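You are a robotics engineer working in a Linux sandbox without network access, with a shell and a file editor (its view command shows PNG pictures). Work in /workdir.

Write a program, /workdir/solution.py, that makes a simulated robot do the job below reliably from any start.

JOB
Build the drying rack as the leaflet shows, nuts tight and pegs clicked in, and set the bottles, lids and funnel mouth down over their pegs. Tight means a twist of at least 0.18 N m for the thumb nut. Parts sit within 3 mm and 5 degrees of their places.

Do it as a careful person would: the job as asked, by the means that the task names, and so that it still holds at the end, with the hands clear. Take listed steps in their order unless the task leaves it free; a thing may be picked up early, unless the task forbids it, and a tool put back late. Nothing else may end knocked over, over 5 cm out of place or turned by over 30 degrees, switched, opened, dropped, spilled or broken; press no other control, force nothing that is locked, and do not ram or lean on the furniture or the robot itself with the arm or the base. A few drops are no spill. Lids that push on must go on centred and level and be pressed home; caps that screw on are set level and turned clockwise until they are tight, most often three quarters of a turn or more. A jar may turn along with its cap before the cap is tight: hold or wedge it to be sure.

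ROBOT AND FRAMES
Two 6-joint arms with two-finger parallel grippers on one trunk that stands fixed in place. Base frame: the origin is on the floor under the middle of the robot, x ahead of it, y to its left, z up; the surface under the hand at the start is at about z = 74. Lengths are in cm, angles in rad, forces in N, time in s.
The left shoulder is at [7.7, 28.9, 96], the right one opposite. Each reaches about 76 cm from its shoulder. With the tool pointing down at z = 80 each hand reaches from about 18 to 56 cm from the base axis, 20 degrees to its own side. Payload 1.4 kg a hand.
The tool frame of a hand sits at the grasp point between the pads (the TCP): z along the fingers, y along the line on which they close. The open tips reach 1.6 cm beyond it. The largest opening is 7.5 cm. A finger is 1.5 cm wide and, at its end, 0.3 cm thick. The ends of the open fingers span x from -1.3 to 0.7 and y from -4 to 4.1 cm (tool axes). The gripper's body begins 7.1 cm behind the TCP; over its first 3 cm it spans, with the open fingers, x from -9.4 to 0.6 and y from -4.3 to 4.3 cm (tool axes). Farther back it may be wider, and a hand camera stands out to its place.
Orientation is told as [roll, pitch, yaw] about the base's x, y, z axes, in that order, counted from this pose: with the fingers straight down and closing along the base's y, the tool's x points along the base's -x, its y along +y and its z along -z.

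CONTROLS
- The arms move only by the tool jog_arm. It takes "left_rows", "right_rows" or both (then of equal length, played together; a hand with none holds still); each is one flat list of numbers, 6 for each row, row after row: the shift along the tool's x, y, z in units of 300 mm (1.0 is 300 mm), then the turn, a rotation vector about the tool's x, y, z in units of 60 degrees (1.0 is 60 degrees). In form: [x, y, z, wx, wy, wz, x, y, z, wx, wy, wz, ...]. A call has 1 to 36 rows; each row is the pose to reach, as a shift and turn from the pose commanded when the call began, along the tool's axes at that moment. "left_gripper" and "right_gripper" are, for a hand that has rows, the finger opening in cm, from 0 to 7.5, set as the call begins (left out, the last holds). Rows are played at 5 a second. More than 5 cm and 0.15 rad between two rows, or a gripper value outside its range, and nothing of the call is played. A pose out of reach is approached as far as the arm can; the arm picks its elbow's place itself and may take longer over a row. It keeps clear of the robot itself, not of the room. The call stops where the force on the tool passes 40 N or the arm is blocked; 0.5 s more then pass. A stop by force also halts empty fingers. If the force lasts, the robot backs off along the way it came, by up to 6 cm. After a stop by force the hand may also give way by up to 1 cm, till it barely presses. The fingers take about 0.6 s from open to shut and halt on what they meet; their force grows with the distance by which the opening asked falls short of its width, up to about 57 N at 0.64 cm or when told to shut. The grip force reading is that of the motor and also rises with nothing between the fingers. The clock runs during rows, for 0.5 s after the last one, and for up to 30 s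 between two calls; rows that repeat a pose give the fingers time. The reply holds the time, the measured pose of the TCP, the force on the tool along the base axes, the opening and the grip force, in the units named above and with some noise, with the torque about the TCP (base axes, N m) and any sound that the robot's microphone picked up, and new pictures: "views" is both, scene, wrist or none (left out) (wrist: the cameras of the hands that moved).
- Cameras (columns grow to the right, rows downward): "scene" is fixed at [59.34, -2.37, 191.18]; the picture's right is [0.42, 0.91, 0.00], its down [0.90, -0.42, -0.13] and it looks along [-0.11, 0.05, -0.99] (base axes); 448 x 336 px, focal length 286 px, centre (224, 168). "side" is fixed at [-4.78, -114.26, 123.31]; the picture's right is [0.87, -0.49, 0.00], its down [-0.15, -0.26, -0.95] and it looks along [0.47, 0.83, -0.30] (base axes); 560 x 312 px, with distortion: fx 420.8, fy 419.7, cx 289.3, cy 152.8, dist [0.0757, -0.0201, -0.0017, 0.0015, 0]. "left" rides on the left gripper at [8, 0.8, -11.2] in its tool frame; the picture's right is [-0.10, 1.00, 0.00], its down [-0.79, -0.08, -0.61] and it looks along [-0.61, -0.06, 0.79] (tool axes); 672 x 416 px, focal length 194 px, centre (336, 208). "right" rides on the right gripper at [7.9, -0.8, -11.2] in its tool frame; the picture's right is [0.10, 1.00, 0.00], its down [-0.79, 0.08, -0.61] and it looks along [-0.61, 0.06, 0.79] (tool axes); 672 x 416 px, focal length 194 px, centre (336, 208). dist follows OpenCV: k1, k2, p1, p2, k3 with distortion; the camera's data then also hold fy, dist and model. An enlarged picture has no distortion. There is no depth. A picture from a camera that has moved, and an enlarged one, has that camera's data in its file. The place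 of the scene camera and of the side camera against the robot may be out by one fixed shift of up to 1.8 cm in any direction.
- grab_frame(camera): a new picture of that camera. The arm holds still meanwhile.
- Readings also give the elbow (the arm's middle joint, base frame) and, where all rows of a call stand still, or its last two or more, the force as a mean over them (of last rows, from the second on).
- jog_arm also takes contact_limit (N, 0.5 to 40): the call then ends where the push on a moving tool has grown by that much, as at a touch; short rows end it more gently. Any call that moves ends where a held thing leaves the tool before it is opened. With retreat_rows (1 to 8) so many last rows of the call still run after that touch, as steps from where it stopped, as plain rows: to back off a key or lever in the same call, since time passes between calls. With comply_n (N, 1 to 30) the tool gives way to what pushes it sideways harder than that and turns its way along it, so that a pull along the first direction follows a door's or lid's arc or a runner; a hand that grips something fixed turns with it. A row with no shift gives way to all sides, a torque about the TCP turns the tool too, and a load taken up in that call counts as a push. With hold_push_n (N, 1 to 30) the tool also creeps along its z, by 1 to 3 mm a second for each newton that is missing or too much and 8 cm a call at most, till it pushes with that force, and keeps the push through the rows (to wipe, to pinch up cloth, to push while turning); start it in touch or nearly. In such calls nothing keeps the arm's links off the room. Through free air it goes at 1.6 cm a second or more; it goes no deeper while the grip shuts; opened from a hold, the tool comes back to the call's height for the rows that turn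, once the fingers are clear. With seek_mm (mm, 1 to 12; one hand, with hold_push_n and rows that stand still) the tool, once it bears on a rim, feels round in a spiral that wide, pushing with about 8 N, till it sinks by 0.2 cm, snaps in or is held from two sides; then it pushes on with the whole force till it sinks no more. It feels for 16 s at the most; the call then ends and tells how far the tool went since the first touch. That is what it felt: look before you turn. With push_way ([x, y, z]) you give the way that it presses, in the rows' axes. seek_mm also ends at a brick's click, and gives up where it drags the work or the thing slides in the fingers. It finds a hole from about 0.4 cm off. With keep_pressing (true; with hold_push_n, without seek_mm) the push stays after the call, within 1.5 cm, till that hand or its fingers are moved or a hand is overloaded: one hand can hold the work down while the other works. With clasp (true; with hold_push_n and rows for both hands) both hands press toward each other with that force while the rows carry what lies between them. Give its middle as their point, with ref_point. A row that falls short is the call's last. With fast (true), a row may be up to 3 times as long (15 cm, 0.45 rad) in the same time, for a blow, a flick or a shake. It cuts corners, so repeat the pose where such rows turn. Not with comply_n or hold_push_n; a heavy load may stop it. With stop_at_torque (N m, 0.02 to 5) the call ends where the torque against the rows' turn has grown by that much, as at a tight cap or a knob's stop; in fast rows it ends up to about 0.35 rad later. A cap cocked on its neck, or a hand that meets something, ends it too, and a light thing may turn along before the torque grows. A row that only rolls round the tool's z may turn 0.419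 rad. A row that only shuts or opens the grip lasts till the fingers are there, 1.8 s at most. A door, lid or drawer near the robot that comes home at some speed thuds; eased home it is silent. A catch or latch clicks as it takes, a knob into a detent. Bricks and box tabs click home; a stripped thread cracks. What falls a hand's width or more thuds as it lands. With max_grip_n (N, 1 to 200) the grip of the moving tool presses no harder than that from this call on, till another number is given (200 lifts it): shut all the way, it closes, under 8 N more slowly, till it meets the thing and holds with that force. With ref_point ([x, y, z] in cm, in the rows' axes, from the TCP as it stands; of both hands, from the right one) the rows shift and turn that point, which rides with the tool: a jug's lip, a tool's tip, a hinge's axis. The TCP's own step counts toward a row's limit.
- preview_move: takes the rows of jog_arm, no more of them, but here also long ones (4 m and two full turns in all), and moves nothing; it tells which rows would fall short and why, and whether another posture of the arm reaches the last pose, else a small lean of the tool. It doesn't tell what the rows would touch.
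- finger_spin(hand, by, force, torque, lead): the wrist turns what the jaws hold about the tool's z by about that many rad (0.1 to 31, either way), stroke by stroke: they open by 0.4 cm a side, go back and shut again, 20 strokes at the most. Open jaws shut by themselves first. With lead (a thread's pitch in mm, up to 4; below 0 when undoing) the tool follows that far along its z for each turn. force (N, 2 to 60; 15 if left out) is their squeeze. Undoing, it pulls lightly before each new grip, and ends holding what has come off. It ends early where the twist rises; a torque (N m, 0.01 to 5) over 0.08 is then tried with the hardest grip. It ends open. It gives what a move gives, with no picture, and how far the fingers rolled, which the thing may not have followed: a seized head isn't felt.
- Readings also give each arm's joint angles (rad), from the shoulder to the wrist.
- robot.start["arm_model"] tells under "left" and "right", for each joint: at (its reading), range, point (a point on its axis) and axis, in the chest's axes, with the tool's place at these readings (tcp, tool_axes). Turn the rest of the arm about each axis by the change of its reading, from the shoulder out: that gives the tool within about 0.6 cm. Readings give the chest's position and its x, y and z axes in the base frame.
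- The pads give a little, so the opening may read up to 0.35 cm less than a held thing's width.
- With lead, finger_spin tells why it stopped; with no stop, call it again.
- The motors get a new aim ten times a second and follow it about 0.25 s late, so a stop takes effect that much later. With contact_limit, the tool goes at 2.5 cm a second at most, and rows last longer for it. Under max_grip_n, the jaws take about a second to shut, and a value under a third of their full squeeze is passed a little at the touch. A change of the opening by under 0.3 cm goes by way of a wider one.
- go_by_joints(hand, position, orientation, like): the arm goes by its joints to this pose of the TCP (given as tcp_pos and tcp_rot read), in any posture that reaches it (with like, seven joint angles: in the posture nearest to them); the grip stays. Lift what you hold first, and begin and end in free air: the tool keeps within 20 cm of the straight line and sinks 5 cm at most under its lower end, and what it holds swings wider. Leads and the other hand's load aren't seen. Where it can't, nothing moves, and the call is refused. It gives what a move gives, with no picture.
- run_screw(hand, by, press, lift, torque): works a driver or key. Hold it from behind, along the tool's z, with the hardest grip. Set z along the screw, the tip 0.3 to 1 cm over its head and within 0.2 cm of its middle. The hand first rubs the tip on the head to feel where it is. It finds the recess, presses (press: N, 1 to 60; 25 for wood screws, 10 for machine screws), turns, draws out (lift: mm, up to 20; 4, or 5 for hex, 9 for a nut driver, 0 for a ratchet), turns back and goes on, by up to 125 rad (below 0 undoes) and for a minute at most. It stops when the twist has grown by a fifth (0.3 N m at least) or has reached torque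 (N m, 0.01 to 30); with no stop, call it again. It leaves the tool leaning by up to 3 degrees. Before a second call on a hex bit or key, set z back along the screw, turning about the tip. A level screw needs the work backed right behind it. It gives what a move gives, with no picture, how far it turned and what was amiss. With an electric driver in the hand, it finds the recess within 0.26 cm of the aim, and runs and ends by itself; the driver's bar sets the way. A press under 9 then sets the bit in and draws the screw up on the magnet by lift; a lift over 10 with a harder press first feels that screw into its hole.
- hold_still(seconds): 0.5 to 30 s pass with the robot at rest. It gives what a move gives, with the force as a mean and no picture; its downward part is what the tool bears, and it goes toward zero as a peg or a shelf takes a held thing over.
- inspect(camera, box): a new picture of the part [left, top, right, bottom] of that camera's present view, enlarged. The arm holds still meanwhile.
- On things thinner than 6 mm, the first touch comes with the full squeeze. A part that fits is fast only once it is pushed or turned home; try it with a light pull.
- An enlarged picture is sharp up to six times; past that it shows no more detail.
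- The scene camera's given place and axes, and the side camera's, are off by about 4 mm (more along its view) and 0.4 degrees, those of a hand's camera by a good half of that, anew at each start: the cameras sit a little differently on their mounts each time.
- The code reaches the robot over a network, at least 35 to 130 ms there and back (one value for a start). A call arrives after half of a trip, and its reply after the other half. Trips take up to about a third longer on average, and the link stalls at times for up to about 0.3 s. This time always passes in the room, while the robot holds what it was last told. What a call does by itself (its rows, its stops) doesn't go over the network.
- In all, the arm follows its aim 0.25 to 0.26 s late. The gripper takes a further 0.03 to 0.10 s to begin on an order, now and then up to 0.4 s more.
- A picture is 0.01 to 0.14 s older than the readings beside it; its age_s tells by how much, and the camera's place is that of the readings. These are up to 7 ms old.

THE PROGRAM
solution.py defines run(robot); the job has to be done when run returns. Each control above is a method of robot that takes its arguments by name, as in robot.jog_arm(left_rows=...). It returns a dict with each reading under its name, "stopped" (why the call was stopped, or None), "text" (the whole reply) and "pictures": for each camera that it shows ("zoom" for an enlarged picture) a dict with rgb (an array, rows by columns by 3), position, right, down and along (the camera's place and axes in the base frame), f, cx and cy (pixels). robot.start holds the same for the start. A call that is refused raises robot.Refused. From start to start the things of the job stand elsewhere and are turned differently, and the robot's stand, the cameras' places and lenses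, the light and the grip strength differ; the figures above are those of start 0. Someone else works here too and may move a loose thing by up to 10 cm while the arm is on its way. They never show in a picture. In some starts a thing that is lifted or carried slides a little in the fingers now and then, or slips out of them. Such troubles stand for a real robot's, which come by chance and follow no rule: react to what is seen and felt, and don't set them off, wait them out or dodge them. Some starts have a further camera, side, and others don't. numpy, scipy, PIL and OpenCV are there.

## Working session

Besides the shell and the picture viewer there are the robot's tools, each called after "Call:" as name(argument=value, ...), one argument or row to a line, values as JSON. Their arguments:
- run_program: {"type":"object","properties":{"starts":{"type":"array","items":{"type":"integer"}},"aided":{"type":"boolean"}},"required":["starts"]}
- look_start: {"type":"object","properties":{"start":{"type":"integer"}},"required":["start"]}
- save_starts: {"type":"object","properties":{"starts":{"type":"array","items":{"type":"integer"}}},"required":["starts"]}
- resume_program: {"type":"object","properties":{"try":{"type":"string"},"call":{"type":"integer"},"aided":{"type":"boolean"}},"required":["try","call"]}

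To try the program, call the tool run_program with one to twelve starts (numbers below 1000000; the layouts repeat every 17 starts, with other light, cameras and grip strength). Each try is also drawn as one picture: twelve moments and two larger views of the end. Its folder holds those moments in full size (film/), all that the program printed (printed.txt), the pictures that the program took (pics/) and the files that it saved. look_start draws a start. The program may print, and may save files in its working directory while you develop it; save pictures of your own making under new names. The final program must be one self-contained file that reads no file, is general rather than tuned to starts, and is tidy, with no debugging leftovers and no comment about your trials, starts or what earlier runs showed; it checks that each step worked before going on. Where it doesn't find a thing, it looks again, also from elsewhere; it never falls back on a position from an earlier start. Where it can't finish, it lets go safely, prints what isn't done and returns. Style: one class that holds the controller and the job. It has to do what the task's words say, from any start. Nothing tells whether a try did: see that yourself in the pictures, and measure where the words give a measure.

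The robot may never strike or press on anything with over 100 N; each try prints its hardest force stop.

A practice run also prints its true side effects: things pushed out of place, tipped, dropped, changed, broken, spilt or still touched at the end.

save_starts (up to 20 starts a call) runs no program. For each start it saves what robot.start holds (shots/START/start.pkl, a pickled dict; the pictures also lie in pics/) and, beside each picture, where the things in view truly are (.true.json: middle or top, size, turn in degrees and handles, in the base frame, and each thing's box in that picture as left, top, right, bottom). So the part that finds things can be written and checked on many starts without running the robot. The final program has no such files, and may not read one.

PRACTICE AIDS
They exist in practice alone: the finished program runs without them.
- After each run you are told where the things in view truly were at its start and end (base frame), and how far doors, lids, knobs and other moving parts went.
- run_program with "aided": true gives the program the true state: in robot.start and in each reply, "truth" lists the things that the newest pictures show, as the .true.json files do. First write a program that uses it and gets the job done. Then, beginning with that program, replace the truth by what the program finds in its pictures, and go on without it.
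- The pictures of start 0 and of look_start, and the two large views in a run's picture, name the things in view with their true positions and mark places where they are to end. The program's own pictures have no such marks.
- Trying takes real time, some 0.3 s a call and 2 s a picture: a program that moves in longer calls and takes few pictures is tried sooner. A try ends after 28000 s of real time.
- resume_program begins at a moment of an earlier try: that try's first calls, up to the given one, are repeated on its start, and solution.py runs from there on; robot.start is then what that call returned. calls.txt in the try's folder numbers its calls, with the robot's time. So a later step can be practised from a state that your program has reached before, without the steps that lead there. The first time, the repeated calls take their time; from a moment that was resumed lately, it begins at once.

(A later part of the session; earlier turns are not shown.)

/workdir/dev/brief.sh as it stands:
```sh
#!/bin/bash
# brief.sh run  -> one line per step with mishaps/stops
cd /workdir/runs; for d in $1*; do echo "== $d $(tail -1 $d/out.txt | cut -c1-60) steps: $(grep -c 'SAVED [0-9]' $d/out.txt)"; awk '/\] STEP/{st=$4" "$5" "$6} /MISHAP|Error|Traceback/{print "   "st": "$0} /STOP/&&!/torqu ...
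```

Call:
run_program(
  starts=[24,26,27,28,29,30,31,32,33,36,37,38],
)

```text
start 24: the program ran to its end; ended at 1954 s after 1188 calls; force stops 0; side effects: none; picture: runs/041_start24/film.png
truly, at the start (base frame, cm): drip pan middle [43.6, 2.0, 76.0], turned -90.0 degrees; peg deck middle [38.4, 29.0, 76.2], turned 0.0 degrees; wide-mouth bottle middle [30.3, -23.1, 76.7], turned 90.0 degrees; deep lid middle [48.6, 40.0, 75.9], turned -97.0 degrees; wide-mouth bottle middle [30.3, -30.7, 76.7], turned 90.0 degrees; deep lid middle [32.9, 50.5, 75.3], turned -177.0 degrees; wide-mouth bottle middle [30.3, -38.3, 76.7], turned 90.0 degrees; deep lid middle [36.1, 44.2, 75.9], turned -179.0 degrees; small funnel middle [42.2, 52.3, 77.3], turned 98.0 degrees; thumb nut middle [52.2, -31.3, 75.4], turned 92.0 degrees; thumb nut middle [36.3, -47.9, 74.8], turned -149.0 degrees; long peg middle [37.7, -25.9, 78.0], turned 22.0 degrees; long peg middle [28.2, -48.4, 77.4], turned 13.0 degrees; long peg middle [45.3, -47.0, 77.4], turned 127.0 degrees; long peg middle [43.3, -41.5, 78.0], turned 38.0 degrees; short peg middle [59.5, -42.3, 75.6], turned -124.0 degrees
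truly, at the end (base frame, cm): drip pan middle [46.0, 2.3, 76.0], turned -106.0 degrees; peg deck middle [45.9, 2.4, 77.2], turned -106.0 degrees; wide-mouth bottle middle [51.3, 10.5, 81.2], turned -132.0 degrees; deep lid middle [44.2, 10.3, 78.1], turned -122.0 degrees; wide-mouth bottle middle [49.6, 4.6, 81.2], turned -118.0 degrees; deep lid middle [42.2, 3.5, 78.1], turned 124.0 degrees; wide-mouth bottle middle [48.1, -1.4, 81.2], turned -122.0 degrees; deep lid middle [40.3, -3.2, 78.1], turned 99.0 degrees; small funnel middle [46.4, -7.4, 80.1], turned 24.0 degrees; thumb nut middle [42.0, -11.3, 77.6], turned 63.0 degrees; thumb nut middle [49.9, 16.0, 77.6], turned -174.0 degrees; long peg middle [49.8, 4.6, 79.1], turned 53.0 degrees; long peg middle [48.1, -1.4, 79.1], turned 87.0 degrees; long peg middle [51.5, 10.5, 79.1], turned -171.0 degrees; long peg middle [46.3, -7.4, 79.1], turned 85.0 degrees; short peg middle [44.2, 10.2, 77.3], turned -65.0 degrees

start 26: the program ran to its end; ended at 2145 s after 1377 calls; force stops 1, the hardest at 40 N; side effects: none; picture: runs/041_start26/film.png
truly, at the start (base frame, cm): drip pan middle [53.6, 7.0, 76.0], turned -90.0 degrees; peg deck middle [51.1, 35.2, 76.2], turned 0.0 degrees; wide-mouth bottle middle [40.3, -18.1, 76.7], turned 90.0 degrees; deep lid middle [30.8, 38.0, 75.3], turned -175.0 degrees; wide-mouth bottle middle [40.3, -25.7, 76.7], turned 90.0 degrees; deep lid middle [35.8, 45.8, 75.9], turned 53.0 degrees; wide-mouth bottle middle [40.3, -33.3, 76.7], turned 90.0 degrees; deep lid middle [52.7, 50.0, 75.9], turned 40.0 degrees; small funnel middle [65.3, 47.8, 77.9], turned -105.0 degrees; thumb nut middle [33.2, -6.5, 74.8], turned 116.0 degrees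; thumb nut middle [41.0, -41.8, 74.8], turned -74.0 degrees; long peg middle [66.1, 5.6, 77.4], turned -29.0 degrees; long peg middle [30.4, -25.9, 77.4], turned -131.0 degrees; long peg middle [64.9, -19.5, 78.0], turned 107.0 degrees; long peg middle [30.2, -33.1, 77.4], turned -120.0 degrees; short peg middle [49.2, -42.9, 75.6], turned 33.0 degrees
truly, at the end (base frame, cm): drip pan middle [52.6, 6.8, 76.0], turned -93.0 degrees; peg deck middle [52.7, 6.8, 77.2], turned -94.0 degrees; wide-mouth bottle middle [40.3, -18.1, 76.7], turned 90.0 degrees; deep lid middle [30.8, 38.0, 75.3], turned -175.0 degrees; wide-mouth bottle middle [40.3, -25.7, 76.7], turned 90.0 degrees; deep lid middle [35.8, 45.8, 75.9], turned 53.0 degrees; wide-mouth bottle middle [40.3, -33.3, 76.7], turned 90.0 degrees; deep lid middle [52.7, 50.0, 75.9], turned 40.0 degrees; small funnel middle [65.3, 47.8, 77.9], turned -105.0 degrees; thumb nut middle [51.8, -7.3, 77.6], turned -53.0 degrees; thumb nut middle [53.5, 21.0, 77.6], turned -79.0 degrees; long peg middle [55.2, -2.6, 79.1], turned -40.0 degrees; long peg middle [56.4, 15.9, 79.1], turned -87.0 degrees; long peg middle [55.9, 9.7, 79.2], turned 133.0 degrees; long peg middle [55.6, 3.5, 79.1], turned -83.0 degrees; short peg middle [48.9, 7.1, 77.3], turned 90.0 degrees
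Stopped: no short peg is within reach. Not done: short peg, funnel, bottle, bottle, bottle, lid, lid, lid

start 27: the program ran to its end; ended at 780 s after 612 calls; force stops 0; side effects: none; picture: runs/041_start27/film.png
truly, at the start (base frame, cm): drip pan middle [53.6, 7.0, 76.0], turned -90.0 degrees; peg deck middle [50.2, 34.3, 76.2], turned 0.0 degrees; wide-mouth bottle middle [40.3, -18.1, 76.7], turned 90.0 degrees; deep lid middle [63.0, 48.0, 75.9], turned -141.0 degrees; wide-mouth bottle middle [40.3, -25.7, 76.7], turned 90.0 degrees; deep lid middle [34.8, 16.3, 75.3], turned 155.0 degrees; wide-mouth bottle middle [40.3, -33.3, 76.7], turned 90.0 degrees; deep lid middle [74.4, 30.1, 75.3], turned 119.0 degrees; small funnel middle [44.3, 55.3, 77.3], turned -136.0 degrees; thumb nut middle [66.6, -22.0, 75.4], turned -90.0 degrees; thumb nut middle [34.3, -42.7, 74.8], turned -104.0 degrees; long peg middle [62.7, -26.0, 75.4], turned 81.0 degrees; long peg middle [38.4, 3.9, 77.4], turned -149.0 degrees; long peg middle [30.3, -33.5, 77.4], turned 123.0 degrees; long peg middle [70.3, -16.4, 77.4], turned -178.0 degrees; short peg middle [60.2, -41.3, 75.6], turned 57.0 degrees
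truly, at the end (base frame, cm): drip pan middle [53.6, 7.0, 76.0], turned -90.0 degrees; peg deck middle [48.8, 34.1, 76.4], turned -1.0 degrees; wide-mouth bottle middle [40.3, -18.1, 76.7], turned 90.0 degrees; deep lid middle [63.0, 48.0, 75.9], turned -141.0 degrees; wide-mouth bottle middle [40.3, -25.7, 76.7], turned 90.0 degrees; deep lid middle [34.8, 16.3, 75.3], turned 155.0 degrees; wide-mouth bottle middle [40.3, -33.3, 76.7], turned 90.0 degrees; deep lid middle [74.4, 30.1, 75.3], turned 119.0 degrees; small funnel middle [44.3, 55.3, 77.3], turned -136.0 degrees; thumb nut middle [66.6, -22.0, 75.4], turned -90.0 degrees; thumb nut middle [34.3, -42.7, 74.8], turned -104.0 degrees; long peg middle [62.7, -26.0, 75.4], turned 81.0 degrees; long peg middle [38.4, 3.9, 77.4], turned -149.0 degrees; long peg middle [30.3, -33.5, 77.4], turned 123.0 degrees; long peg middle [70.3, -16.4, 77.4], turned -178.0 degrees; short peg middle [60.2, -41.3, 75.6], turned 57.0 degrees
Stopped: the deck is not where it was. Not done: deck, nut, nut, long peg, long peg, long peg, long peg, short peg, short peg, short peg, funnel, bottle, bottle, bottle, lid, lid, lid

start 28: the program ran to its end; ended at 2403 s after 1504 calls; force stops 0; side effects: none; picture: runs/041_start28/film.png
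truly, at the start (base frame, cm): drip pan middle [38.6, -8.0, 76.0], turned -90.0 degrees; peg deck middle [36.1, 20.2, 76.2], turned 0.0 degrees; wide-mouth bottle middle [25.3, -33.1, 76.7], turned 90.0 degrees; deep lid middle [29.3, 42.3, 75.3], turned 164.0 degrees; wide-mouth bottle middle [25.3, -40.7, 76.7], turned 90.0 degrees; deep lid middle [37.5, 41.2, 75.3], turned -169.0 degrees; wide-mouth bottle middle [25.3, -48.3, 76.7], turned 90.0 degrees; deep lid middle [21.2, 30.2, 75.9], turned 74.0 degrees; small funnel middle [62.5, 22.1, 77.3], turned 129.0 degrees; thumb nut middle [52.3, -33.0, 75.4], turned 162.0 degrees; thumb nut middle [51.0, -43.0, 75.4], turned -63.0 degrees; long peg middle [22.0, -55.9, 77.4], turned 21.0 degrees; long peg middle [18.2, -16.3, 77.4], turned 6.0 degrees; long peg middle [27.1, -53.8, 77.4], turned 132.0 degrees; long peg middle [40.4, -56.6, 77.4], turned -141.0 degrees; short peg middle [26.1, -17.5, 75.6], turned -100.0 degrees
truly, at the end (base frame, cm): drip pan middle [38.6, -8.0, 76.0], turned -90.0 degrees; peg deck middle [38.6, -8.0, 77.2], turned -90.0 degrees; wide-mouth bottle middle [25.3, -33.1, 76.7], turned 90.0 degrees; deep lid middle [29.3, 42.3, 75.3], turned 164.0 degrees; wide-mouth bottle middle [25.3, -40.7, 76.7], turned 90.0 degrees; deep lid middle [37.5, 41.2, 75.3], turned -169.0 degrees; wide-mouth bottle middle [25.3, -48.3, 76.7], turned 90.0 degrees; deep lid middle [21.2, 30.2, 75.9], turned 74.0 degrees; small funnel middle [62.5, 22.1, 77.3], turned 129.0 degrees; thumb nut middle [38.6, 6.2, 77.6], turned 152.0 degrees; thumb nut middle [38.6, -22.2, 77.6], turned -81.0 degrees; long peg middle [41.7, -11.1, 79.1], turned 104.0 degrees; long peg middle [18.2, -16.3, 77.4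], turned 6.0 degrees; long peg middle [41.7, -4.9, 79.1], turned -145.0 degrees; long peg middle [41.6, 1.3, 79.1], turned -63.0 degrees; short peg middle [26.1, -17.5, 75.6], turned -100.0 degrees
Stopped: the long peg is not where it was. Not done: long peg, short peg, short peg, short peg, funnel, bottle, bottle, bottle, lid, lid, lid

start 29: the program ran to its end; ended at 2158 s after 1203 calls; force stops 0; side effects: none; picture: runs/041_start29/film.png
truly, at the start (base frame, cm): drip pan middle [43.6, 2.0, 76.0], turned -90.0 degrees; peg deck middle [41.1, 30.2, 76.2], turned 0.0 degrees; wide-mouth bottle middle [30.3, -23.1, 76.7], turned 90.0 degrees; deep lid middle [39.5, 52.8, 75.3], turned -106.0 degrees; wide-mouth bottle middle [30.3, -30.7, 76.7], turned 90.0 degrees; deep lid middle [23.0, 7.5, 75.3], turned 132.0 degrees; wide-mouth bottle middle [30.3, -38.3, 76.7], turned 90.0 degrees; deep lid middle [27.8, 52.3, 75.3], turned 141.0 degrees; small funnel middle [49.6, 52.1, 77.3], turned -15.0 degrees; thumb nut middle [29.7, -45.6, 74.8], turned -50.0 degrees; thumb nut middle [56.6, -47.5, 74.8], turned -117.0 degrees; long peg middle [60.0, -25.2, 77.4], turned 129.0 degrees; long peg middle [64.5, -40.6, 77.4], turned 156.0 degrees; long peg middle [43.1, -40.2, 76.4], turned 16.0 degrees; long peg middle [58.5, -32.8, 78.3], turned 99.0 degrees; short peg middle [57.0, -17.0, 75.6], turned -9.0 degrees
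truly, at the end (base frame, cm): drip pan middle [43.4, 1.9, 76.0], turned -89.0 degrees; peg deck middle [43.4, 2.0, 77.2], turned -89.0 degrees; wide-mouth bottle middle [46.2, 11.5, 81.2], turned -137.0 degrees; deep lid middle [39.6, 8.9, 78.1], turned -143.0 degrees; wide-mouth bottle middle [46.4, 5.1, 81.2], turned -119.0 degrees; deep lid middle [39.6, -5.2, 78.1], turned 63.0 degrees; wide-mouth bottle middle [46.4, -0.9, 81.2], turned 11.0 degrees; deep lid middle [39.5, 1.9, 78.1], turned 85.0 degrees; small funnel middle [46.5, -7.3, 80.1], turned -84.0 degrees; thumb nut middle [43.6, -12.3, 77.6], turned 55.0 degrees; thumb nut middle [43.3, 16.1, 77.6], turned -105.0 degrees; long peg middle [46.4, 11.3, 79.1], turned 169.0 degrees; long peg middle [46.5, -1.1, 79.2], turned -156.0 degrees; long peg middle [46.5, -7.3, 79.2], turned -25.0 degrees; long peg middle [46.4, 5.1, 79.1], turned 145.0 degrees; short peg middle [39.6, -5.0, 77.3], turned 9.0 degrees

start 30: the program ran to its end; ended at 534 s after 395 calls; force stops 0; side effects: none; picture: runs/041_start30/film.png
truly, at the start (base frame, cm): drip pan middle [43.6, -3.0, 76.0], turned -90.0 degrees; peg deck middle [41.2, 24.7, 76.2], turned -2.0 degrees; wide-mouth bottle middle [30.3, -28.1, 76.7], turned 90.0 degrees; deep lid middle [43.0, 35.7, 75.9], turned -16.0 degrees; wide-mouth bottle middle [30.3, -35.7, 76.7], turned 90.0 degrees; deep lid middle [61.4, 49.0, 75.3], turned -71.0 degrees; wide-mouth bottle middle [30.3, -43.3, 76.7], turned 90.0 degrees; deep lid middle [29.5, 6.0, 75.3], turned 129.0 degrees; small funnel middle [55.1, 36.2, 77.9], turned -95.0 degrees; thumb nut middle [51.6, -45.8, 75.4], turned 138.0 degrees; thumb nut middle [56.6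, -17.0, 74.8], turned -91.0 degrees; long peg middle [57.6, -33.4, 78.0], turned 42.0 degrees; long peg middle [22.1, -12.4, 77.4], turned -97.0 degrees; long peg middle [20.3, -38.3, 77.4], turned 174.0 degrees; long peg middle [40.2, -52.8, 77.4], turned -103.0 degrees; short peg middle [51.0, -35.0, 76.2], turned -97.0 degrees
truly, at the end (base frame, cm): drip pan middle [43.6, -3.0, 76.0], turned -90.0 degrees; peg deck middle [41.2, 24.7, 76.2], turned -2.0 degrees; wide-mouth bottle middle [30.3, -28.1, 76.7], turned 90.0 degrees; deep lid middle [43.0, 35.7, 75.9], turned -16.0 degrees; wide-mouth bottle middle [30.3, -35.7, 76.7], turned 90.0 degrees; deep lid middle [61.4, 49.0, 75.3], turned -71.0 degrees; wide-mouth bottle middle [30.3, -43.3, 76.7], turned 90.0 degrees; deep lid middle [29.5, 6.0, 75.3], turned 129.0 degrees; small funnel middle [55.1, 36.2, 77.9], turned -95.0 degrees; thumb nut middle [51.6, -45.8, 75.4], turned 138.0 degrees; thumb nut middle [56.6, -17.0, 74.8], turned -91.0 degrees; long peg middle [57.6, -33.4, 78.0], turned 42.0 degrees; long peg middle [22.1, -12.4, 77.4], turned -97.0 degrees; long peg middle [20.3, -38.3, 77.4], turned 174.0 degrees; long peg middle [40.2, -52.8, 77.4], turned -103.0 degrees; short peg middle [51.0, -35.0, 76.2], turned -97.0 degrees
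Stopped: no deck is within reach. Not done: deck, nut, nut, long peg, long peg, long peg, long peg, short peg, short peg, short peg, funnel, bottle, bottle, bottle, lid, lid, lid

start 31: the program ran to its end; ended at 1936 s after 1124 calls; force stops 0; side effects: none; picture: runs/041_start31/film.png
truly, at the start (base frame, cm): drip pan middle [43.6, -3.0, 76.0], turned -90.0 degrees; peg deck middle [41.1, 25.2, 76.2], turned 0.0 degrees; wide-mouth bottle middle [30.3, -28.1, 76.7], turned 90.0 degrees; deep lid middle [41.0, 44.9, 75.3], turned -144.0 degrees; wide-mouth bottle middle [30.3, -35.7, 76.7], turned 90.0 degrees; deep lid middle [30.7, 47.3, 75.3], turned 39.0 degrees; wide-mouth bottle middle [30.3, -43.3, 76.7], turned 90.0 degrees; deep lid middle [27.7, 38.3, 75.9], turned 9.0 degrees; small funnel middle [69.6, 24.0, 77.3], turned -79.0 degrees; thumb nut middle [60.6, -44.9, 74.8], turned -41.0 degrees; thumb nut middle [37.9, -56.0, 74.8], turned 160.0 degrees; long peg middle [24.7, -1.7, 77.4], turned 177.0 degrees; long peg middle [57.4, -10.9, 77.4], turned -166.0 degrees; long peg middle [42.4, -48.9, 77.4], turned -177.0 degrees; long peg middle [61.8, -36.2, 77.4], turned 36.0 degrees; short peg middle [26.1, -22.1, 75.6], turned 155.0 degrees
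truly, at the end (base frame, cm): drip pan middle [42.9, -3.2, 76.0], turned -91.0 degrees; peg deck middle [42.8, -3.1, 77.2], turned -91.0 degrees; wide-mouth bottle middle [45.8, 6.3, 81.2], turned -133.0 degrees; deep lid middle [38.9, -10.0, 78.1], turned 110.0 degrees; wide-mouth bottle middle [45.7, -6.4, 81.2], turned -49.0 degrees; deep lid middle [39.1, 3.9, 78.1], turned -4.0 degrees; wide-mouth bottle middle [46.0, 0.0, 81.2], turned 18.0 degrees; deep lid middle [39.1, -3.0, 78.1], turned -42.0 degrees; small funnel middle [45.8, -12.5, 80.1], turned -118.0 degrees; thumb nut middle [43.1, 11.0, 77.6], turned 11.0 degrees; thumb nut middle [42.7, -17.4, 77.6], turned -139.0 degrees; long peg middle [46.0, 6.2, 79.1], turned -153.0 degrees; long peg middle [45.9, -6.2, 79.1], turned -154.0 degrees; long peg middle [45.9, 0.0, 79.1], turned -112.0 degrees; long peg middle [45.8, -12.4, 79.1], turned 62.0 degrees; short peg middle [39.0, -3.0, 77.3], turned 173.0 degrees

start 32: the program ran to its end; ended at 2060 s after 1320 calls; force stops 0; side effects: none; picture: runs/041_start32/film.png
truly, at the start (base frame, cm): drip pan middle [43.6, 7.0, 76.0], turned -90.0 degrees; peg deck middle [41.1, 35.2, 76.2], turned 0.0 degrees; wide-mouth bottle middle [30.3, -18.1, 76.7], turned 90.0 degrees; deep lid middle [63.1, 36.0, 75.3], turned -7.0 degrees; wide-mouth bottle middle [30.3, -25.7, 76.7], turned 90.0 degrees; deep lid middle [23.3, 20.0, 75.3], turned -132.0 degrees; wide-mouth bottle middle [30.3, -33.3, 76.7], turned 90.0 degrees; deep lid middle [36.5, 57.9, 75.3], turned -44.0 degrees; small funnel middle [72.3, 38.9, 77.3], turned 99.0 degrees; thumb nut middle [30.9, 4.5, 74.8], turned 106.0 degrees; thumb nut middle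 [72.4, -23.6, 74.8], turned 157.0 degrees; long peg middle [21.4, -34.0, 77.4], turned 176.0 degrees; long peg middle [49.8, -24.2, 78.0], turned -45.0 degrees; long peg middle [23.1, -10.9, 77.4], turned 97.0 degrees; long peg middle [20.3, -20.0, 77.4], turned -47.0 degrees; short peg middle [21.3, -25.9, 75.6], turned 91.0 degrees
truly, at the end (base frame, cm): drip pan middle [43.8, 7.1, 76.0], turned -90.0 degrees; peg deck middle [43.9, 7.0, 77.2], turned -90.0 degrees; wide-mouth bottle middle [46.9, 16.3, 81.2], turned -118.0 degrees; deep lid middle [40.3, 7.0, 78.1], turned -17.0 degrees; wide-mouth bottle middle [46.8, 10.1, 81.2], turned -100.0 degrees; deep lid middle [40.1, 0.2, 78.1], turned 158.0 degrees; wide-mouth bottle middle [46.9, 4.0, 81.2], turned -101.0 degrees; deep lid middle [40.0, 14.1, 78.1], turned -96.0 degrees; small funnel middle [46.9, -2.3, 80.1], turned 57.0 degrees; thumb nut middle [43.8, -7.1, 77.6], turned 69.0 degrees; thumb nut middle [43.9, 21.3, 77.6], turned 175.0 degrees; long peg middle [47.0, -2.3, 79.2], turned -30.0 degrees; long peg middle [47.0, 10.1, 79.1], turned -8.0 degrees; long peg middle [47.1, 16.3, 79.2], turned 136.0 degrees; long peg middle [47.0, 3.9, 79.2], turned 92.0 degrees; short peg middle [40.1, 0.0, 77.3], turned -121.0 degrees

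start 33: the program ran to its end; ended at 2348 s after 1529 calls; force stops 0; side effects: none; picture: runs/041_start33/film.png
truly, at the start (base frame, cm): drip pan middle [43.6, 7.0, 76.0], turned -90.0 degrees; peg deck middle [41.1, 35.2, 76.2], turned 0.0 degrees; wide-mouth bottle middle [30.3, -18.1, 76.7], turned 90.0 degrees; deep lid middle [43.9, 57.9, 75.3], turned -67.0 degrees; wide-mouth bottle middle [30.3, -25.7, 76.7], turned 90.0 degrees; deep lid middle [20.5, 40.5, 75.3], turned -134.0 degrees; wide-mouth bottle middle [30.3, -33.3, 76.7], turned 90.0 degrees; deep lid middle [30.7, 45.9, 75.9], turned 178.0 degrees; small funnel middle [63.6, 53.3, 77.3], turned 155.0 degrees; thumb nut middle [59.5, -31.3, 75.0], turned -159.0 degrees; thumb nut middle [54.5, -43.0, 74.8], turned -137.0 degrees; long peg middle [23.6, 3.6, 77.4], turned 170.0 degrees; long peg middle [59.0, 14.0, 77.4], turned 179.0 degrees; long peg middle [55.6, -8.9, 77.4], turned -46.0 degrees; long peg middle [44.7, -42.4, 77.4], turned -173.0 degrees; short peg middle [33.8, -41.8, 75.6], turned 111.0 degrees
truly, at the end (base frame, cm): drip pan middle [43.3, 6.7, 76.0], turned -90.0 degrees; peg deck middle [43.2, 6.7, 77.2], turned -90.0 degrees; wide-mouth bottle middle [46.2, 16.1, 81.2], turned -114.0 degrees; deep lid middle [39.3, 13.8, 78.1], turned -114.0 degrees; wide-mouth bottle middle [46.1, 9.7, 81.2], turned -90.0 degrees; deep lid middle [39.2, -0.3, 78.1], turned 162.0 degrees; wide-mouth bottle middle [46.2, 3.6, 81.2], turned -165.0 degrees; deep lid middle [39.3, 6.7, 78.1], turned 125.0 degrees; small funnel middle [46.3, -2.6, 80.1], turned 94.0 degrees; thumb nut middle [43.3, 20.9, 77.6], turned 169.0 degrees; thumb nut middle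 [43.2, -7.5, 77.6], turned 12.0 degrees; long peg middle [46.3, 16.0, 79.1], turned -152.0 degrees; long peg middle [46.3, 9.8, 79.1], turned 169.0 degrees; long peg middle [46.3, 3.6, 79.1], turned -29.0 degrees; long peg middle [46.2, -2.6, 79.1], turned -120.0 degrees; short peg middle [39.3, -0.3, 77.3], turned -141.0 degrees

start 36: the program ran to its end; ended at 2007 s after 1224 calls; force stops 0; side effects: none; picture: runs/041_start36/film.png
truly, at the start (base frame, cm): drip pan middle [48.6, 7.0, 76.0], turned -90.0 degrees; peg deck middle [46.1, 35.2, 76.2], turned 0.0 degrees; wide-mouth bottle middle [35.3, -18.1, 76.7], turned 90.0 degrees; deep lid middle [58.3, 57.7, 75.3], turned -88.0 degrees; wide-mouth bottle middle [35.3, -25.7, 76.7], turned 90.0 degrees; deep lid middle [59.5, 48.5, 75.9], turned 57.0 degrees; wide-mouth bottle middle [35.3, -33.3, 76.7], turned 90.0 degrees; deep lid middle [39.6, 55.8, 75.3], turned 13.0 degrees; small funnel middle [51.6, 48.6, 77.9], turned -35.0 degrees; thumb nut middle [56.0, -31.8, 75.4], turned -6.0 degrees; thumb nut middle [48.0, -42.7, 74.8], turned 56.0 degrees; long peg middle [27.4, -0.9, 77.4], turned 0.0 degrees; long peg middle [33.8, -1.4, 77.4], turned 90.0 degrees; long peg middle [42.0, -42.6, 77.4], turned -65.0 degrees; long peg middle [40.5, -29.2, 75.4], turned -120.0 degrees; short peg middle [25.3, -23.3, 75.6], turned -51.0 degrees
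truly, at the end (base frame, cm): drip pan middle [47.9, 6.7, 76.0], turned -91.0 degrees; peg deck middle [47.8, 6.8, 77.2], turned -91.0 degrees; wide-mouth bottle middle [50.9, 9.8, 81.2], turned -107.0 degrees; deep lid middle [43.8, -0.1, 78.1], turned -155.0 degrees; wide-mouth bottle middle [51.0, 16.1, 81.2], turned -93.0 degrees; deep lid middle [44.1, 6.8, 78.1], turned 22.0 degrees; wide-mouth bottle middle [50.8, 3.6, 81.2], turned -5.0 degrees; deep lid middle [44.2, 13.9, 78.1], turned -17.0 degrees; small funnel middle [50.7, -2.8, 80.1], turned -95.0 degrees; thumb nut middle [48.3, 20.9, 77.6], turned -69.0 degrees; thumb nut middle [47.5, -7.5, 77.6], turned -48.0 degrees; long peg middle [51.0, 9.8, 79.2], turned 15.0 degrees; long peg middle [51.1, 16.0, 79.1], turned 118.0 degrees; long peg middle [50.8, 3.6, 79.1], turned -7.0 degrees; long peg middle [50.6, -2.6, 79.2], turned -155.0 degrees; short peg middle [44.0, 6.9, 77.4], turned 3.0 degrees

start 37: the program ran to its end; ended at 1839 s after 1227 calls; force stops 0; side effects: none; picture: runs/041_start37/film.png
truly, at the start (base frame, cm): drip pan middle [53.6, 12.0, 76.0], turned -90.0 degrees; peg deck middle [51.1, 40.2, 76.2], turned 0.0 degrees; wide-mouth bottle middle [38.9, -11.7, 76.7], turned 90.0 degrees; deep lid middle [44.4, 51.1, 75.9], turned 93.0 degrees; wide-mouth bottle middle [38.9, -19.3, 76.7], turned 90.0 degrees; deep lid middle [63.7, 61.3, 75.3], turned 82.0 degrees; wide-mouth bottle middle [38.9, -26.9, 76.7], turned 90.0 degrees; deep lid middle [31.0, 36.6, 75.3], turned -42.0 degrees; small funnel middle [65.0, 51.6, 77.9], turned -84.0 degrees; thumb nut middle [60.0, -18.6, 75.4], turned 95.0 degrees; thumb nut middle [69.5, -21.1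, 74.8], turned 138.0 degrees; long peg middle [33.7, 5.1, 77.4], turned 41.0 degrees; long peg middle [56.4, -35.2, 77.4], turned -80.0 degrees; long peg middle [68.2, -2.4, 77.4], turned 91.0 degrees; long peg middle [39.7, -1.4, 77.4], turned 177.0 degrees; short peg middle [38.0, 3.7, 75.6], turned -7.0 degrees
truly, at the end (base frame, cm): drip pan middle [53.5, 11.9, 76.0], turned -90.0 degrees; peg deck middle [53.5, 12.0, 77.2], turned -90.0 degrees; wide-mouth bottle middle [38.9, -11.7, 76.7], turned 90.0 degrees; deep lid middle [44.4, 51.1, 75.9], turned 93.0 degrees; wide-mouth bottle middle [38.9, -19.3, 76.7], turned 90.0 degrees; deep lid middle [63.7, 61.3, 75.3], turned 82.0 degrees; wide-mouth bottle middle [38.9, -26.9, 76.7], turned 90.0 degrees; deep lid middle [31.0, 36.6, 75.3], turned -42.0 degrees; small funnel middle [65.0, 51.6, 77.9], turned -84.0 degrees; thumb nut middle [53.4, -2.3, 77.6], turned 46.0 degrees; thumb nut middle [53.6, 26.1, 77.6], turned 88.0 degrees; long peg middle [56.6, 15.1, 79.1], turned 65.0 degrees; long peg middle [56.5, 8.9, 79.1], turned -34.0 degrees; long peg middle [56.5, 2.7, 79.1], turned 101.0 degrees; long peg middle [56.6, 21.3, 79.1], turned -151.0 degrees; short peg middle [49.7, 19.0, 77.3], turned 12.0 degrees
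Stopped: no short peg is within reach. Not done: short peg, funnel, bottle, bottle, bottle, lid, lid, lid

start 38: the program ran to its end; ended at 2594 s after 1582 calls; force stops 0; side effects: none; picture: runs/041_start38/film.png
truly, at the start (base frame, cm): drip pan middle [38.6, -3.0, 76.0], turned -90.0 degrees; peg deck middle [35.7, 24.9, 76.2], turned 0.0 degrees; wide-mouth bottle middle [25.3, -28.1, 76.7], turned 90.0 degrees; deep lid middle [34.3, 47.6, 75.3], turned 104.0 degrees; wide-mouth bottle middle [25.3, -35.7, 76.7], turned 90.0 degrees; deep lid middle [26.1, 46.9, 75.3], turned -113.0 degrees; wide-mouth bottle middle [25.3, -43.3, 76.7], turned 90.0 degrees; deep lid middle [44.8, 47.4, 75.3], turned 45.0 degrees; small funnel middle [23.2, 36.9, 77.9], turned 151.0 degrees; thumb nut middle [27.3, -19.7, 74.8], turned 1.0 degrees; thumb nut middle [54.6, -46.3, 75.0], turned 88.0 degrees; long peg middle [48.0, -32.6, 78.0], turned 106.0 degrees; long peg middle [52.1, -9.3, 77.4], turned 109.0 degrees; long peg middle [18.5, -19.0, 77.4], turned 137.0 degrees; long peg middle [48.8, -26.0, 75.4], turned -84.0 degrees; short peg middle [28.1, -1.2, 75.6], turned 103.0 degrees
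truly, at the end (base frame, cm): drip pan middle [38.5, -3.1, 76.0], turned -89.0 degrees; peg deck middle [38.4, -3.1, 77.2], turned -89.0 degrees; wide-mouth bottle middle [41.4, 0.0, 81.2], turned -66.0 degrees; deep lid middle [34.6, -3.1, 78.1], turned 67.0 degrees; wide-mouth bottle middle [41.6, -6.1, 81.2], turned -101.0 degrees; deep lid middle [34.5, -10.1, 78.1], turned 46.0 degrees; wide-mouth bottle middle [41.5, 6.5, 81.2], turned -109.0 degrees; deep lid middle [34.5, 4.0, 78.1], turned -22.0 degrees; small funnel middle [41.7, -12.4, 80.1], turned 4.0 degrees; thumb nut middle [38.6, -17.3, 77.6], turned -47.0 degrees; thumb nut middle [38.3, 11.1, 77.6], turned 97.0 degrees; long peg middle [41.4, 6.3, 79.1], turned 154.0 degrees; long peg middle [41.5, 0.1, 79.1], turned 124.0 degrees; long peg middle [41.6, -12.4, 79.3], turned 141.0 degrees; long peg middle [41.6, -6.2, 79.2], turned 141.0 degrees; short peg middle [34.5, 3.9, 77.3], turned 113.0 degrees
```

```bash
cd /workdir && dev/brief.sh 041 150 12
```

```text
== 041_start24 [1954s #1188] END steps: 17
   1 nut : [619s #379] STOP stopped in row 11 (right hand): the held thing left the tool; the commanded pose is now the measured one | ['stopped in ro
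== 041_start26 [2145s #1377] END steps: 9
   1 nut : [389s #248] STOP stopped in row 23 (right hand): the force on the tool passed its limit at 40 N (the readings are from after the stop); the
   1 nut : [389s #248] MISHAP stopped in row 23 (right hand): the force on the tool passed its limit at 40 N (the readings are from after the stop); t
   8 short peg: [1448s #808] MISHAP the fingers missed the short peg
   9 short peg: [1608s #905] MISHAP no short peg is within reach
   9 short peg: [1682s #975] MISHAP no short peg is within reach
   9 short peg: [1753s #1042] MISHAP no short peg is within reach
   9 short peg: [1826s #1109] MISHAP no short peg is within reach
   9 short peg: [1912s #1176] MISHAP no short peg is within reach
   9 short peg: [1984s #1243] MISHAP no short peg is within reach
   9 short peg: [2059s #1310] MISHAP no short peg is within reach
   9 short peg: [2145s #1377] MISHAP no short peg is within reach
Stopped: no short peg is within reach. Not done: short peg, funnel, bottle, bottle, bottle, lid, lid, lid
== 041_start27 [780s #612] END steps: 0
   0 deck : [121s #85] STOP stopped in row 8 (left hand): the held thing left the tool; the commanded pose is now the measured one | ['stopped in row 
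   0 deck : [121s #85] MISHAP stopped in row 8 (left hand): the held thing left the tool; the commanded pose is now the measured one
   0 deck : [205s #158] MISHAP the deck is not where it was
   0 deck : [304s #234] MISHAP the deck is not where it was
   0 deck : [413s #309] MISHAP the deck is not where it was
   0 deck : [502s #384] MISHAP the deck is not where it was
   0 deck : [595s #459] MISHAP the deck is not where it was
   0 deck : [684s #534] MISHAP the deck is not where it was
   0 deck : [772s #609] MISHAP the deck is not where it was
Stopped: the deck is not where it was. Not done: deck, nut, nut, long peg, long peg, long peg, long peg, short peg, short peg, short peg, funnel, bottle, bottle, bottle, lid, lid, lid
== 041_start28 [2403s #1504] END steps: 6
   4 long peg: [1477s #876] MISHAP the peg did not find its hole
   6 long peg: [1728s #1016] MISHAP the long peg is not where it was
   6 long peg: [1827s #1088] MISHAP the long peg is not where it was
   6 long peg: [1938s #1160] MISHAP the long peg is not where it was
   6 long peg: [2042s #1228] MISHAP the long peg is not where it was
   6 long peg: [2119s #1298] MISHAP no long peg is within reach
   6 long peg: [2215s #1367] MISHAP no long peg is within reach
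   6 long peg: [2282s #1432] MISHAP no long peg is within reach
   6 long peg: [2393s #1501] MISHAP the long peg is not where it was
Stopped: the long peg is not where it was. Not done: long peg, short peg, short peg, short peg, funnel, bottle, bottle, bottle, lid, lid, lid
== 041_start29 [2158s #1203] END steps: 17
   6 long peg: [1214s #660] MISHAP the long peg is not where it was
== 041_start30 [534s #395] END steps: 0
   0 deck : [59s #58] MISHAP no deck is within reach
   0 deck : [132s #105] MISHAP no deck is within reach
   0 deck : [191s #156] MISHAP no deck is within reach
   0 deck : [270s #207] MISHAP no deck is within reach
   0 deck : [338s #250] MISHAP no deck is within reach
   0 deck : [406s #297] MISHAP no deck is within reach
   0 deck : [485s #348] MISHAP no deck is within reach
   0 deck : [534s #395] MISHAP no deck is within reach
Stopped: no deck is within reach. Not done: deck, nut, nut, long peg, long peg, long peg, long peg, short peg, short peg, short peg, funnel, bottle, bottle, bottle, lid, lid, lid
== 041_start31 [1936s #1124] END steps: 17
   1 nut : [494s #288] STOP stopped in row 20 (right hand): the held thing left the tool; the commanded pose is now the measured one | ['stopped in ro
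   6 long peg: [1135s #621] MISHAP the peg did not find its hole
== 041_start32 [2060s #1320] END steps: 17
   4 long peg: [1324s #825] MISHAP the hand is kept off the long peg
== 041_start33 [2348s #1529] END steps: 17
   2 nut : [635s #399] MISHAP the nut is not where it was
   5 long peg: [1213s #740] MISHAP the hand is kept off the long peg
   7 short peg: [1396s #860] MISHAP the short peg is not where it was
   8 short peg: [1542s #956] MISHAP the short peg is not where it was
   8 short peg: [1633s #1028] MISHAP the short peg is not where it was
   16 lid : [2129s #1336] MISHAP the lid is not where it was
== 041_start36 [2007s #1224] END steps: 17
   0 deck : [112s #76] MISHAP the deck is not where it was
   2 nut : [878s #498] STOP stopped in row 12 (left hand): the held thing left the tool; the commanded pose is now the measured one | ['stopped in row
   6 long peg: [1138s #632] MISHAP no long peg is within reach
   6 long peg: [1233s #704] MISHAP no long peg is within reach
== 041_start37 [1839s #1227] END steps: 9
   7 short peg: [1084s #567] MISHAP the fingers missed the short peg
   8 short peg: [1212s #667] MISHAP the fingers missed the short peg
   9 short peg: [1359s #763] MISHAP no short peg is within reach
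   9 short peg: [1430s #833] MISHAP no short peg is within reach
   9 short peg: [1496s #896] MISHAP no short peg is within reach
   9 short peg: [1566s #963] MISHAP no short peg is within reach
   9 short peg: [1636s #1030] MISHAP no short peg is within reach
   9 short peg: [1699s #1093] MISHAP no short peg is within reach
   9 short peg: [1769s #1160] MISHAP no short peg is within reach
   9 short peg: [1839s #1227] MISHAP no short peg is within reach
Stopped: no short peg is within reach. Not done: short peg, funnel, bottle, bottle, bottle, lid, lid, lid
== 041_start38 [2594s #1582] END steps: 17
   2 nut : [631s #386] MISHAP no nut is within reach
   5 long peg: [1226s #739] MISHAP the long peg is not where it was
   5 long peg: [1390s #840] MISHAP the peg did not find its hole
   6 long peg: [1554s #944] MISHAP no long peg is within reach
   6 long peg: [1621s #1014] MISHAP no long peg is within reach
```

```bash
cd /workdir && for s in 24 26; do echo == $s; awk '/STEP 1 /{on=1} /STEP 3 /{on=0} on' runs/041_start$s/out.txt | grep -v "~\|trim\|travel\|examine\|gauge\|still there" | grep "strok\|twist\|STOP\|rack\|STEP\|MISH" | cut -c1-150 | sed 's/stopped in row//; s/the commanded pose.*//' | awk '/stroked True/{n++; if(n%4) next} /rack/{if($0!~/moved \[.*([1-9]\.|0\.[4-9])/) next} {print}' | head -48; done
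```

```text
== 24
[138s #97] STEP 1 nut
[184s #123] stroke right 232.5 [[ 0. 0. -1. ] [-0.1 0. 2.05]]
[189s #126] (18) rack deck score 0.68 204 moved [-0.03 0.27 -0.22 0.26 0.5 0.13]
[270s #161] stroked True 2.49 930.0 [-0.14 -0.33 0.05] [3.6 0.9 4.6]
[309s #180] STOP  4 (right hand): the torque grew by the amount asked; 
[310s #181] twist [13. 18.73] [-0.04 -0.13 0.02]
[310s #181] stroked False 2.6 1191.148 [-0.04 -0.13 0.02] [-4.7 -2. 9. ]
[326s #193] STOP  3 (right hand): the torque grew by the amount asked; 
[327s #194] twist [3.89 9.62] [ 0.26 -0.4 0.07]
[327s #194] stroked False 2.66 1219.796 [ 0.26 -0.4 0.07] [-5.2 -4.4 7.7]
[337s #201] (21) rack deck score 0.59 250 moved [ 0.19 -0.1 0.14 -0.47 -0.43 -0.19]
[346s #208] STOP  6 (right hand): the torque grew by the amount asked; 
[347s #209] twist [22.98 28.71] [ 0.18 -0.04 0.07]
[347s #209] stroked False 2.6 1248.444 [ 0.18 -0.04 0.07] [-2.4 -2.1 8.9]
[363s #221] STOP  4 (right hand): the torque grew by the amount asked; 
[364s #222] twist [ 7.45 13.18] [ 0.3 -0.07 0.09]
[364s #222] stroked False 2.66 1277.092 [ 0.3 -0.07 0.09] [-3.3 -2.6 7.1]
[381s #234] STOP  4 (right hand): the torque grew by the amount asked; 
[382s #235] twist [16.38 22.11] [ 0.19 -0.39 0.06]
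[382s #235] stroked False 2.66 1305.739 [ 0.19 -0.39 0.06] [-5.6 -3.4 9.1]
[424s #258] STOP  4 (right hand): the torque grew by the amount asked; 
[425s #259] twist [15.82 21.55] [ 0.02 -0.03 0.08]
[425s #259] stroked False 2.58 1566.887 [ 0.02 -0.03 0.08] [-5. -3.1 6.6]
[441s #271] STOP  4 (right hand): the torque grew by the amount asked; 
[442s #272] twist [14.09 19.82] [0. 0.15 0.06]
[442s #272] stroked False 2.66 1595.535 [0. 0.15 0.06] [-3.7 -2.7 7.8]
[490s #294] stroked True 2.55 2060.535 [-0.04 -0.24 0.03] [3.5 0.5 6.9]
[506s #302] STOP  9 (right hand): the torque grew by the amount asked; 
[508s #303] twist [51.71 57.44] [-0.12 0.23 0.05]
[508s #303] stroked False 2.66 2112.246 [-0.12 0.23 0.05] [-3.4 -2.1 8.2]
[525s #317] STOP  3 (right hand): the torque grew by the amount asked; 
[527s #318] twist [ 4.58 10.31] [ 0.03 -0.06 0.05]
[527s #318] stroked False 2.66 2140.894 [ 0.03 -0.06 0.05] [-3.6 -3.5 8.5]
[536s #325] (28) rack deck score 0.62 199 moved [-0.16 0.19 -0.29 0.52 1.03 0.27]
[543s #330] STOP  4 (right hand): the torque grew by the amount asked; 
[544s #331] twist [ 6.53 12.26] [ 0.33 -0.45 0.06]
[544s #331] stroked False 2.6 2169.542 [ 0.33 -0.45 0.06] [-3. -2.9 8.1]
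[554s #338] (29) rack deck score 0.6 255 moved [ 0.14 -0.04 0.16 -0.25 -0.53 -0.14]
[560s #343] STOP  6 (right hand): the torque grew by the amount asked; 
[562s #344] twist [18.62 24.35] [ 0.22 -0.17 0.1 ]
[562s #344] stroked False 2.49 2198.19 [ 0.22 -0.17 0.1 ] [-3.6 -2.9 7.1]
[579s #357] STOP  4 (right hand): the torque grew by the amount asked; 
[580s #358] twist [ 9.9 15.63] [ 0.09 -0.26 0.03]
[580s #358] stroked False 2.66 2226.837 [ 0.09 -0.26 0.03] [-4.9 -2.8 8.8]
[619s #379] STOP  11 (right hand): the held thing left the tool; 
[621s #380] twist [54.86 60.59] [-0.01 -0.15 0.1 ]
[621s #380] stroked False 0.0 2514.196 [-0.01 -0.15 0.1 ] [-5.1 -6.7 2. ]
[631s #387] (32) rack deck score 0.15 211 moved [ 0.25 -0.28 0.02 0.82 0.78 -0.05]
== 26
[153s #103] STEP 1 nut
[185s #121] (13) rack deck score 0.73 147 moved [-0.04 0.09 0.06 -0.01 -0.97 0.05]
[198s #131] stroke right 180.0 [[ 0.26 0. -0.97] [-0.28 0. 2. ]]
[208s #137] (18) rack deck score 0.72 258 moved [ 0.35 -0.04 -0.09 0.14 0.78 -0.09]
[214s #141] STOP  6 (right hand): the torque grew by the amount asked; 
[215s #142] twist [26.54 32.27] [0.02 0.16 0.04]
[215s #142] stroked False 2.61 28.648 [0.02 0.16 0.04] [6. 2.3 7.1]
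[254s #167] STOP  4 (right hand): the torque grew by the amount asked; 
[256s #168] twist [ 8.15 13.88] [ 0.04 -0.01 0.11]
[256s #168] stroked False 2.52 237.296 [ 0.04 -0.01 0.11] [6.9 2.6 5. ]
[266s #175] (20) rack deck score 0.77 267 moved [ 0.14 -0.13 -0.02 0.05 0.56 0.06]
[296s #191] STOP  7 (right hand): the torque grew by the amount asked; 
[297s #192] twist [27.19 32.92] [ 0.06 -0.17 0.1 ]
[297s #192] stroked False 2.58 445.944 [ 0.06 -0.17 0.1 ] [1.9 1.1 9.2]
[334s #214] STOP  5 (right hand): the torque grew by the amount asked; 
[336s #215] twist [12.17 17.9 ] [ 0.14 -0.57 0.09]
[336s #215] stroked False 2.49 654.592 [ 0.14 -0.57 0.09] [4.2 1.5 5.6]
[356s #229] STOP  3 (right hand): the torque grew by the amount asked; 
[358s #230] twist [2.87 8.6 ] [0.1 0.18 0.05]
[358s #230] stroked False 2.64 683.239 [0.1 0.18 0.05] [7.5 2.5 9.7]
[377s #242] STOP  4 (right hand): the torque grew by the amount asked; 
[378s #243] twist [ 8.73 14.46] [-0.02 0.25 0.02]
[378s #243] stroked False 2.64 711.887 [-0.02 0.25 0.02] [6.5 3.6 8.3]
[389s #248] STOP  23 (right hand): the force on the tool passed its limit at 40 N (the readings are from after the stop); the commanded 
[389s #248] MISHAP  23 (right hand): the force on the tool passed its limit at 40 N (the readings are from after the stop); the commande
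[464s #322] STEP 1 nut
[464s #322] stroke right 150.0 [[ 0.38 0. -0.92] [-0.36 0. 1.96]]
[492s #333] STOP  20 (right hand): the torque grew by the amount asked; 
[494s #334] twist [138.49 144.22] [ 0.29 -0.03 0.12]
[494s #334] stroked False 2.64 850.376 [ 0.29 -0.03 0.12] [0.9 0.5 7.8]
[518s #348] stroked True 2.67 1000.376 [ 0.29 -0.26 -0.01] [-7.3 -5.4 7.5]
[565s #368] STOP  5 (right hand): the torque grew by the amount asked; 
[567s #369] twist [11.52 17.25] [ 0.08 -0.52 0.04]
[567s #369] stroked False 2.67 1329.024 [ 0.08 -0.52 0.04] [3.7 1.9 8.3]
[589s #381] STOP  19 (right hand): the torque grew by the amount asked; 
[590s #382] twist [128.25 133.98] [-0.11 0.43 0.15]
[590s #382] stroked False 2.55 1457.271 [-0.11 0.43 0.15] [-3.5 -3.4 7. ]
[631s #401] STOP  22 (right hand): the torque grew by the amount asked; 
[633s #402] twist [147.13 152.86] [0.18 0.21 0.21]
[633s #402] stroked False 2.52 1754.402 [0.18 0.21 0.21] [-5.2 -3.9 8.9]
[654s #416] STOP  5 (right hand): the torque grew by the amount asked; 
[655s #417] twist [10.56 16.29] [ 0.18 -0.43 0.13]
[655s #417] stroked False 2.67 1783.05 [ 0.18 -0.43 0.13] [4.1 1.5 6.6]
[667s #424] (29) rack deck score 0.67 236 moved [-0.27 0.25 0.11 0.42 -0.97 0.01]
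[676s #428] STOP  18 (right hand): the torque grew by the amount asked; 
[678s #429] twist [117.81 123.54] [ 0.25 -0.09 0.09]
[678s #429] stroked False 2.64 1900.865 [ 0.25 -0.09 0.09] [-5.5 -4.5 9.7]
[689s #436] (30) rack deck score 0.69 247 moved [ 0.17 -0.3 -0.03 -0.16 0.18 -0.47]
```

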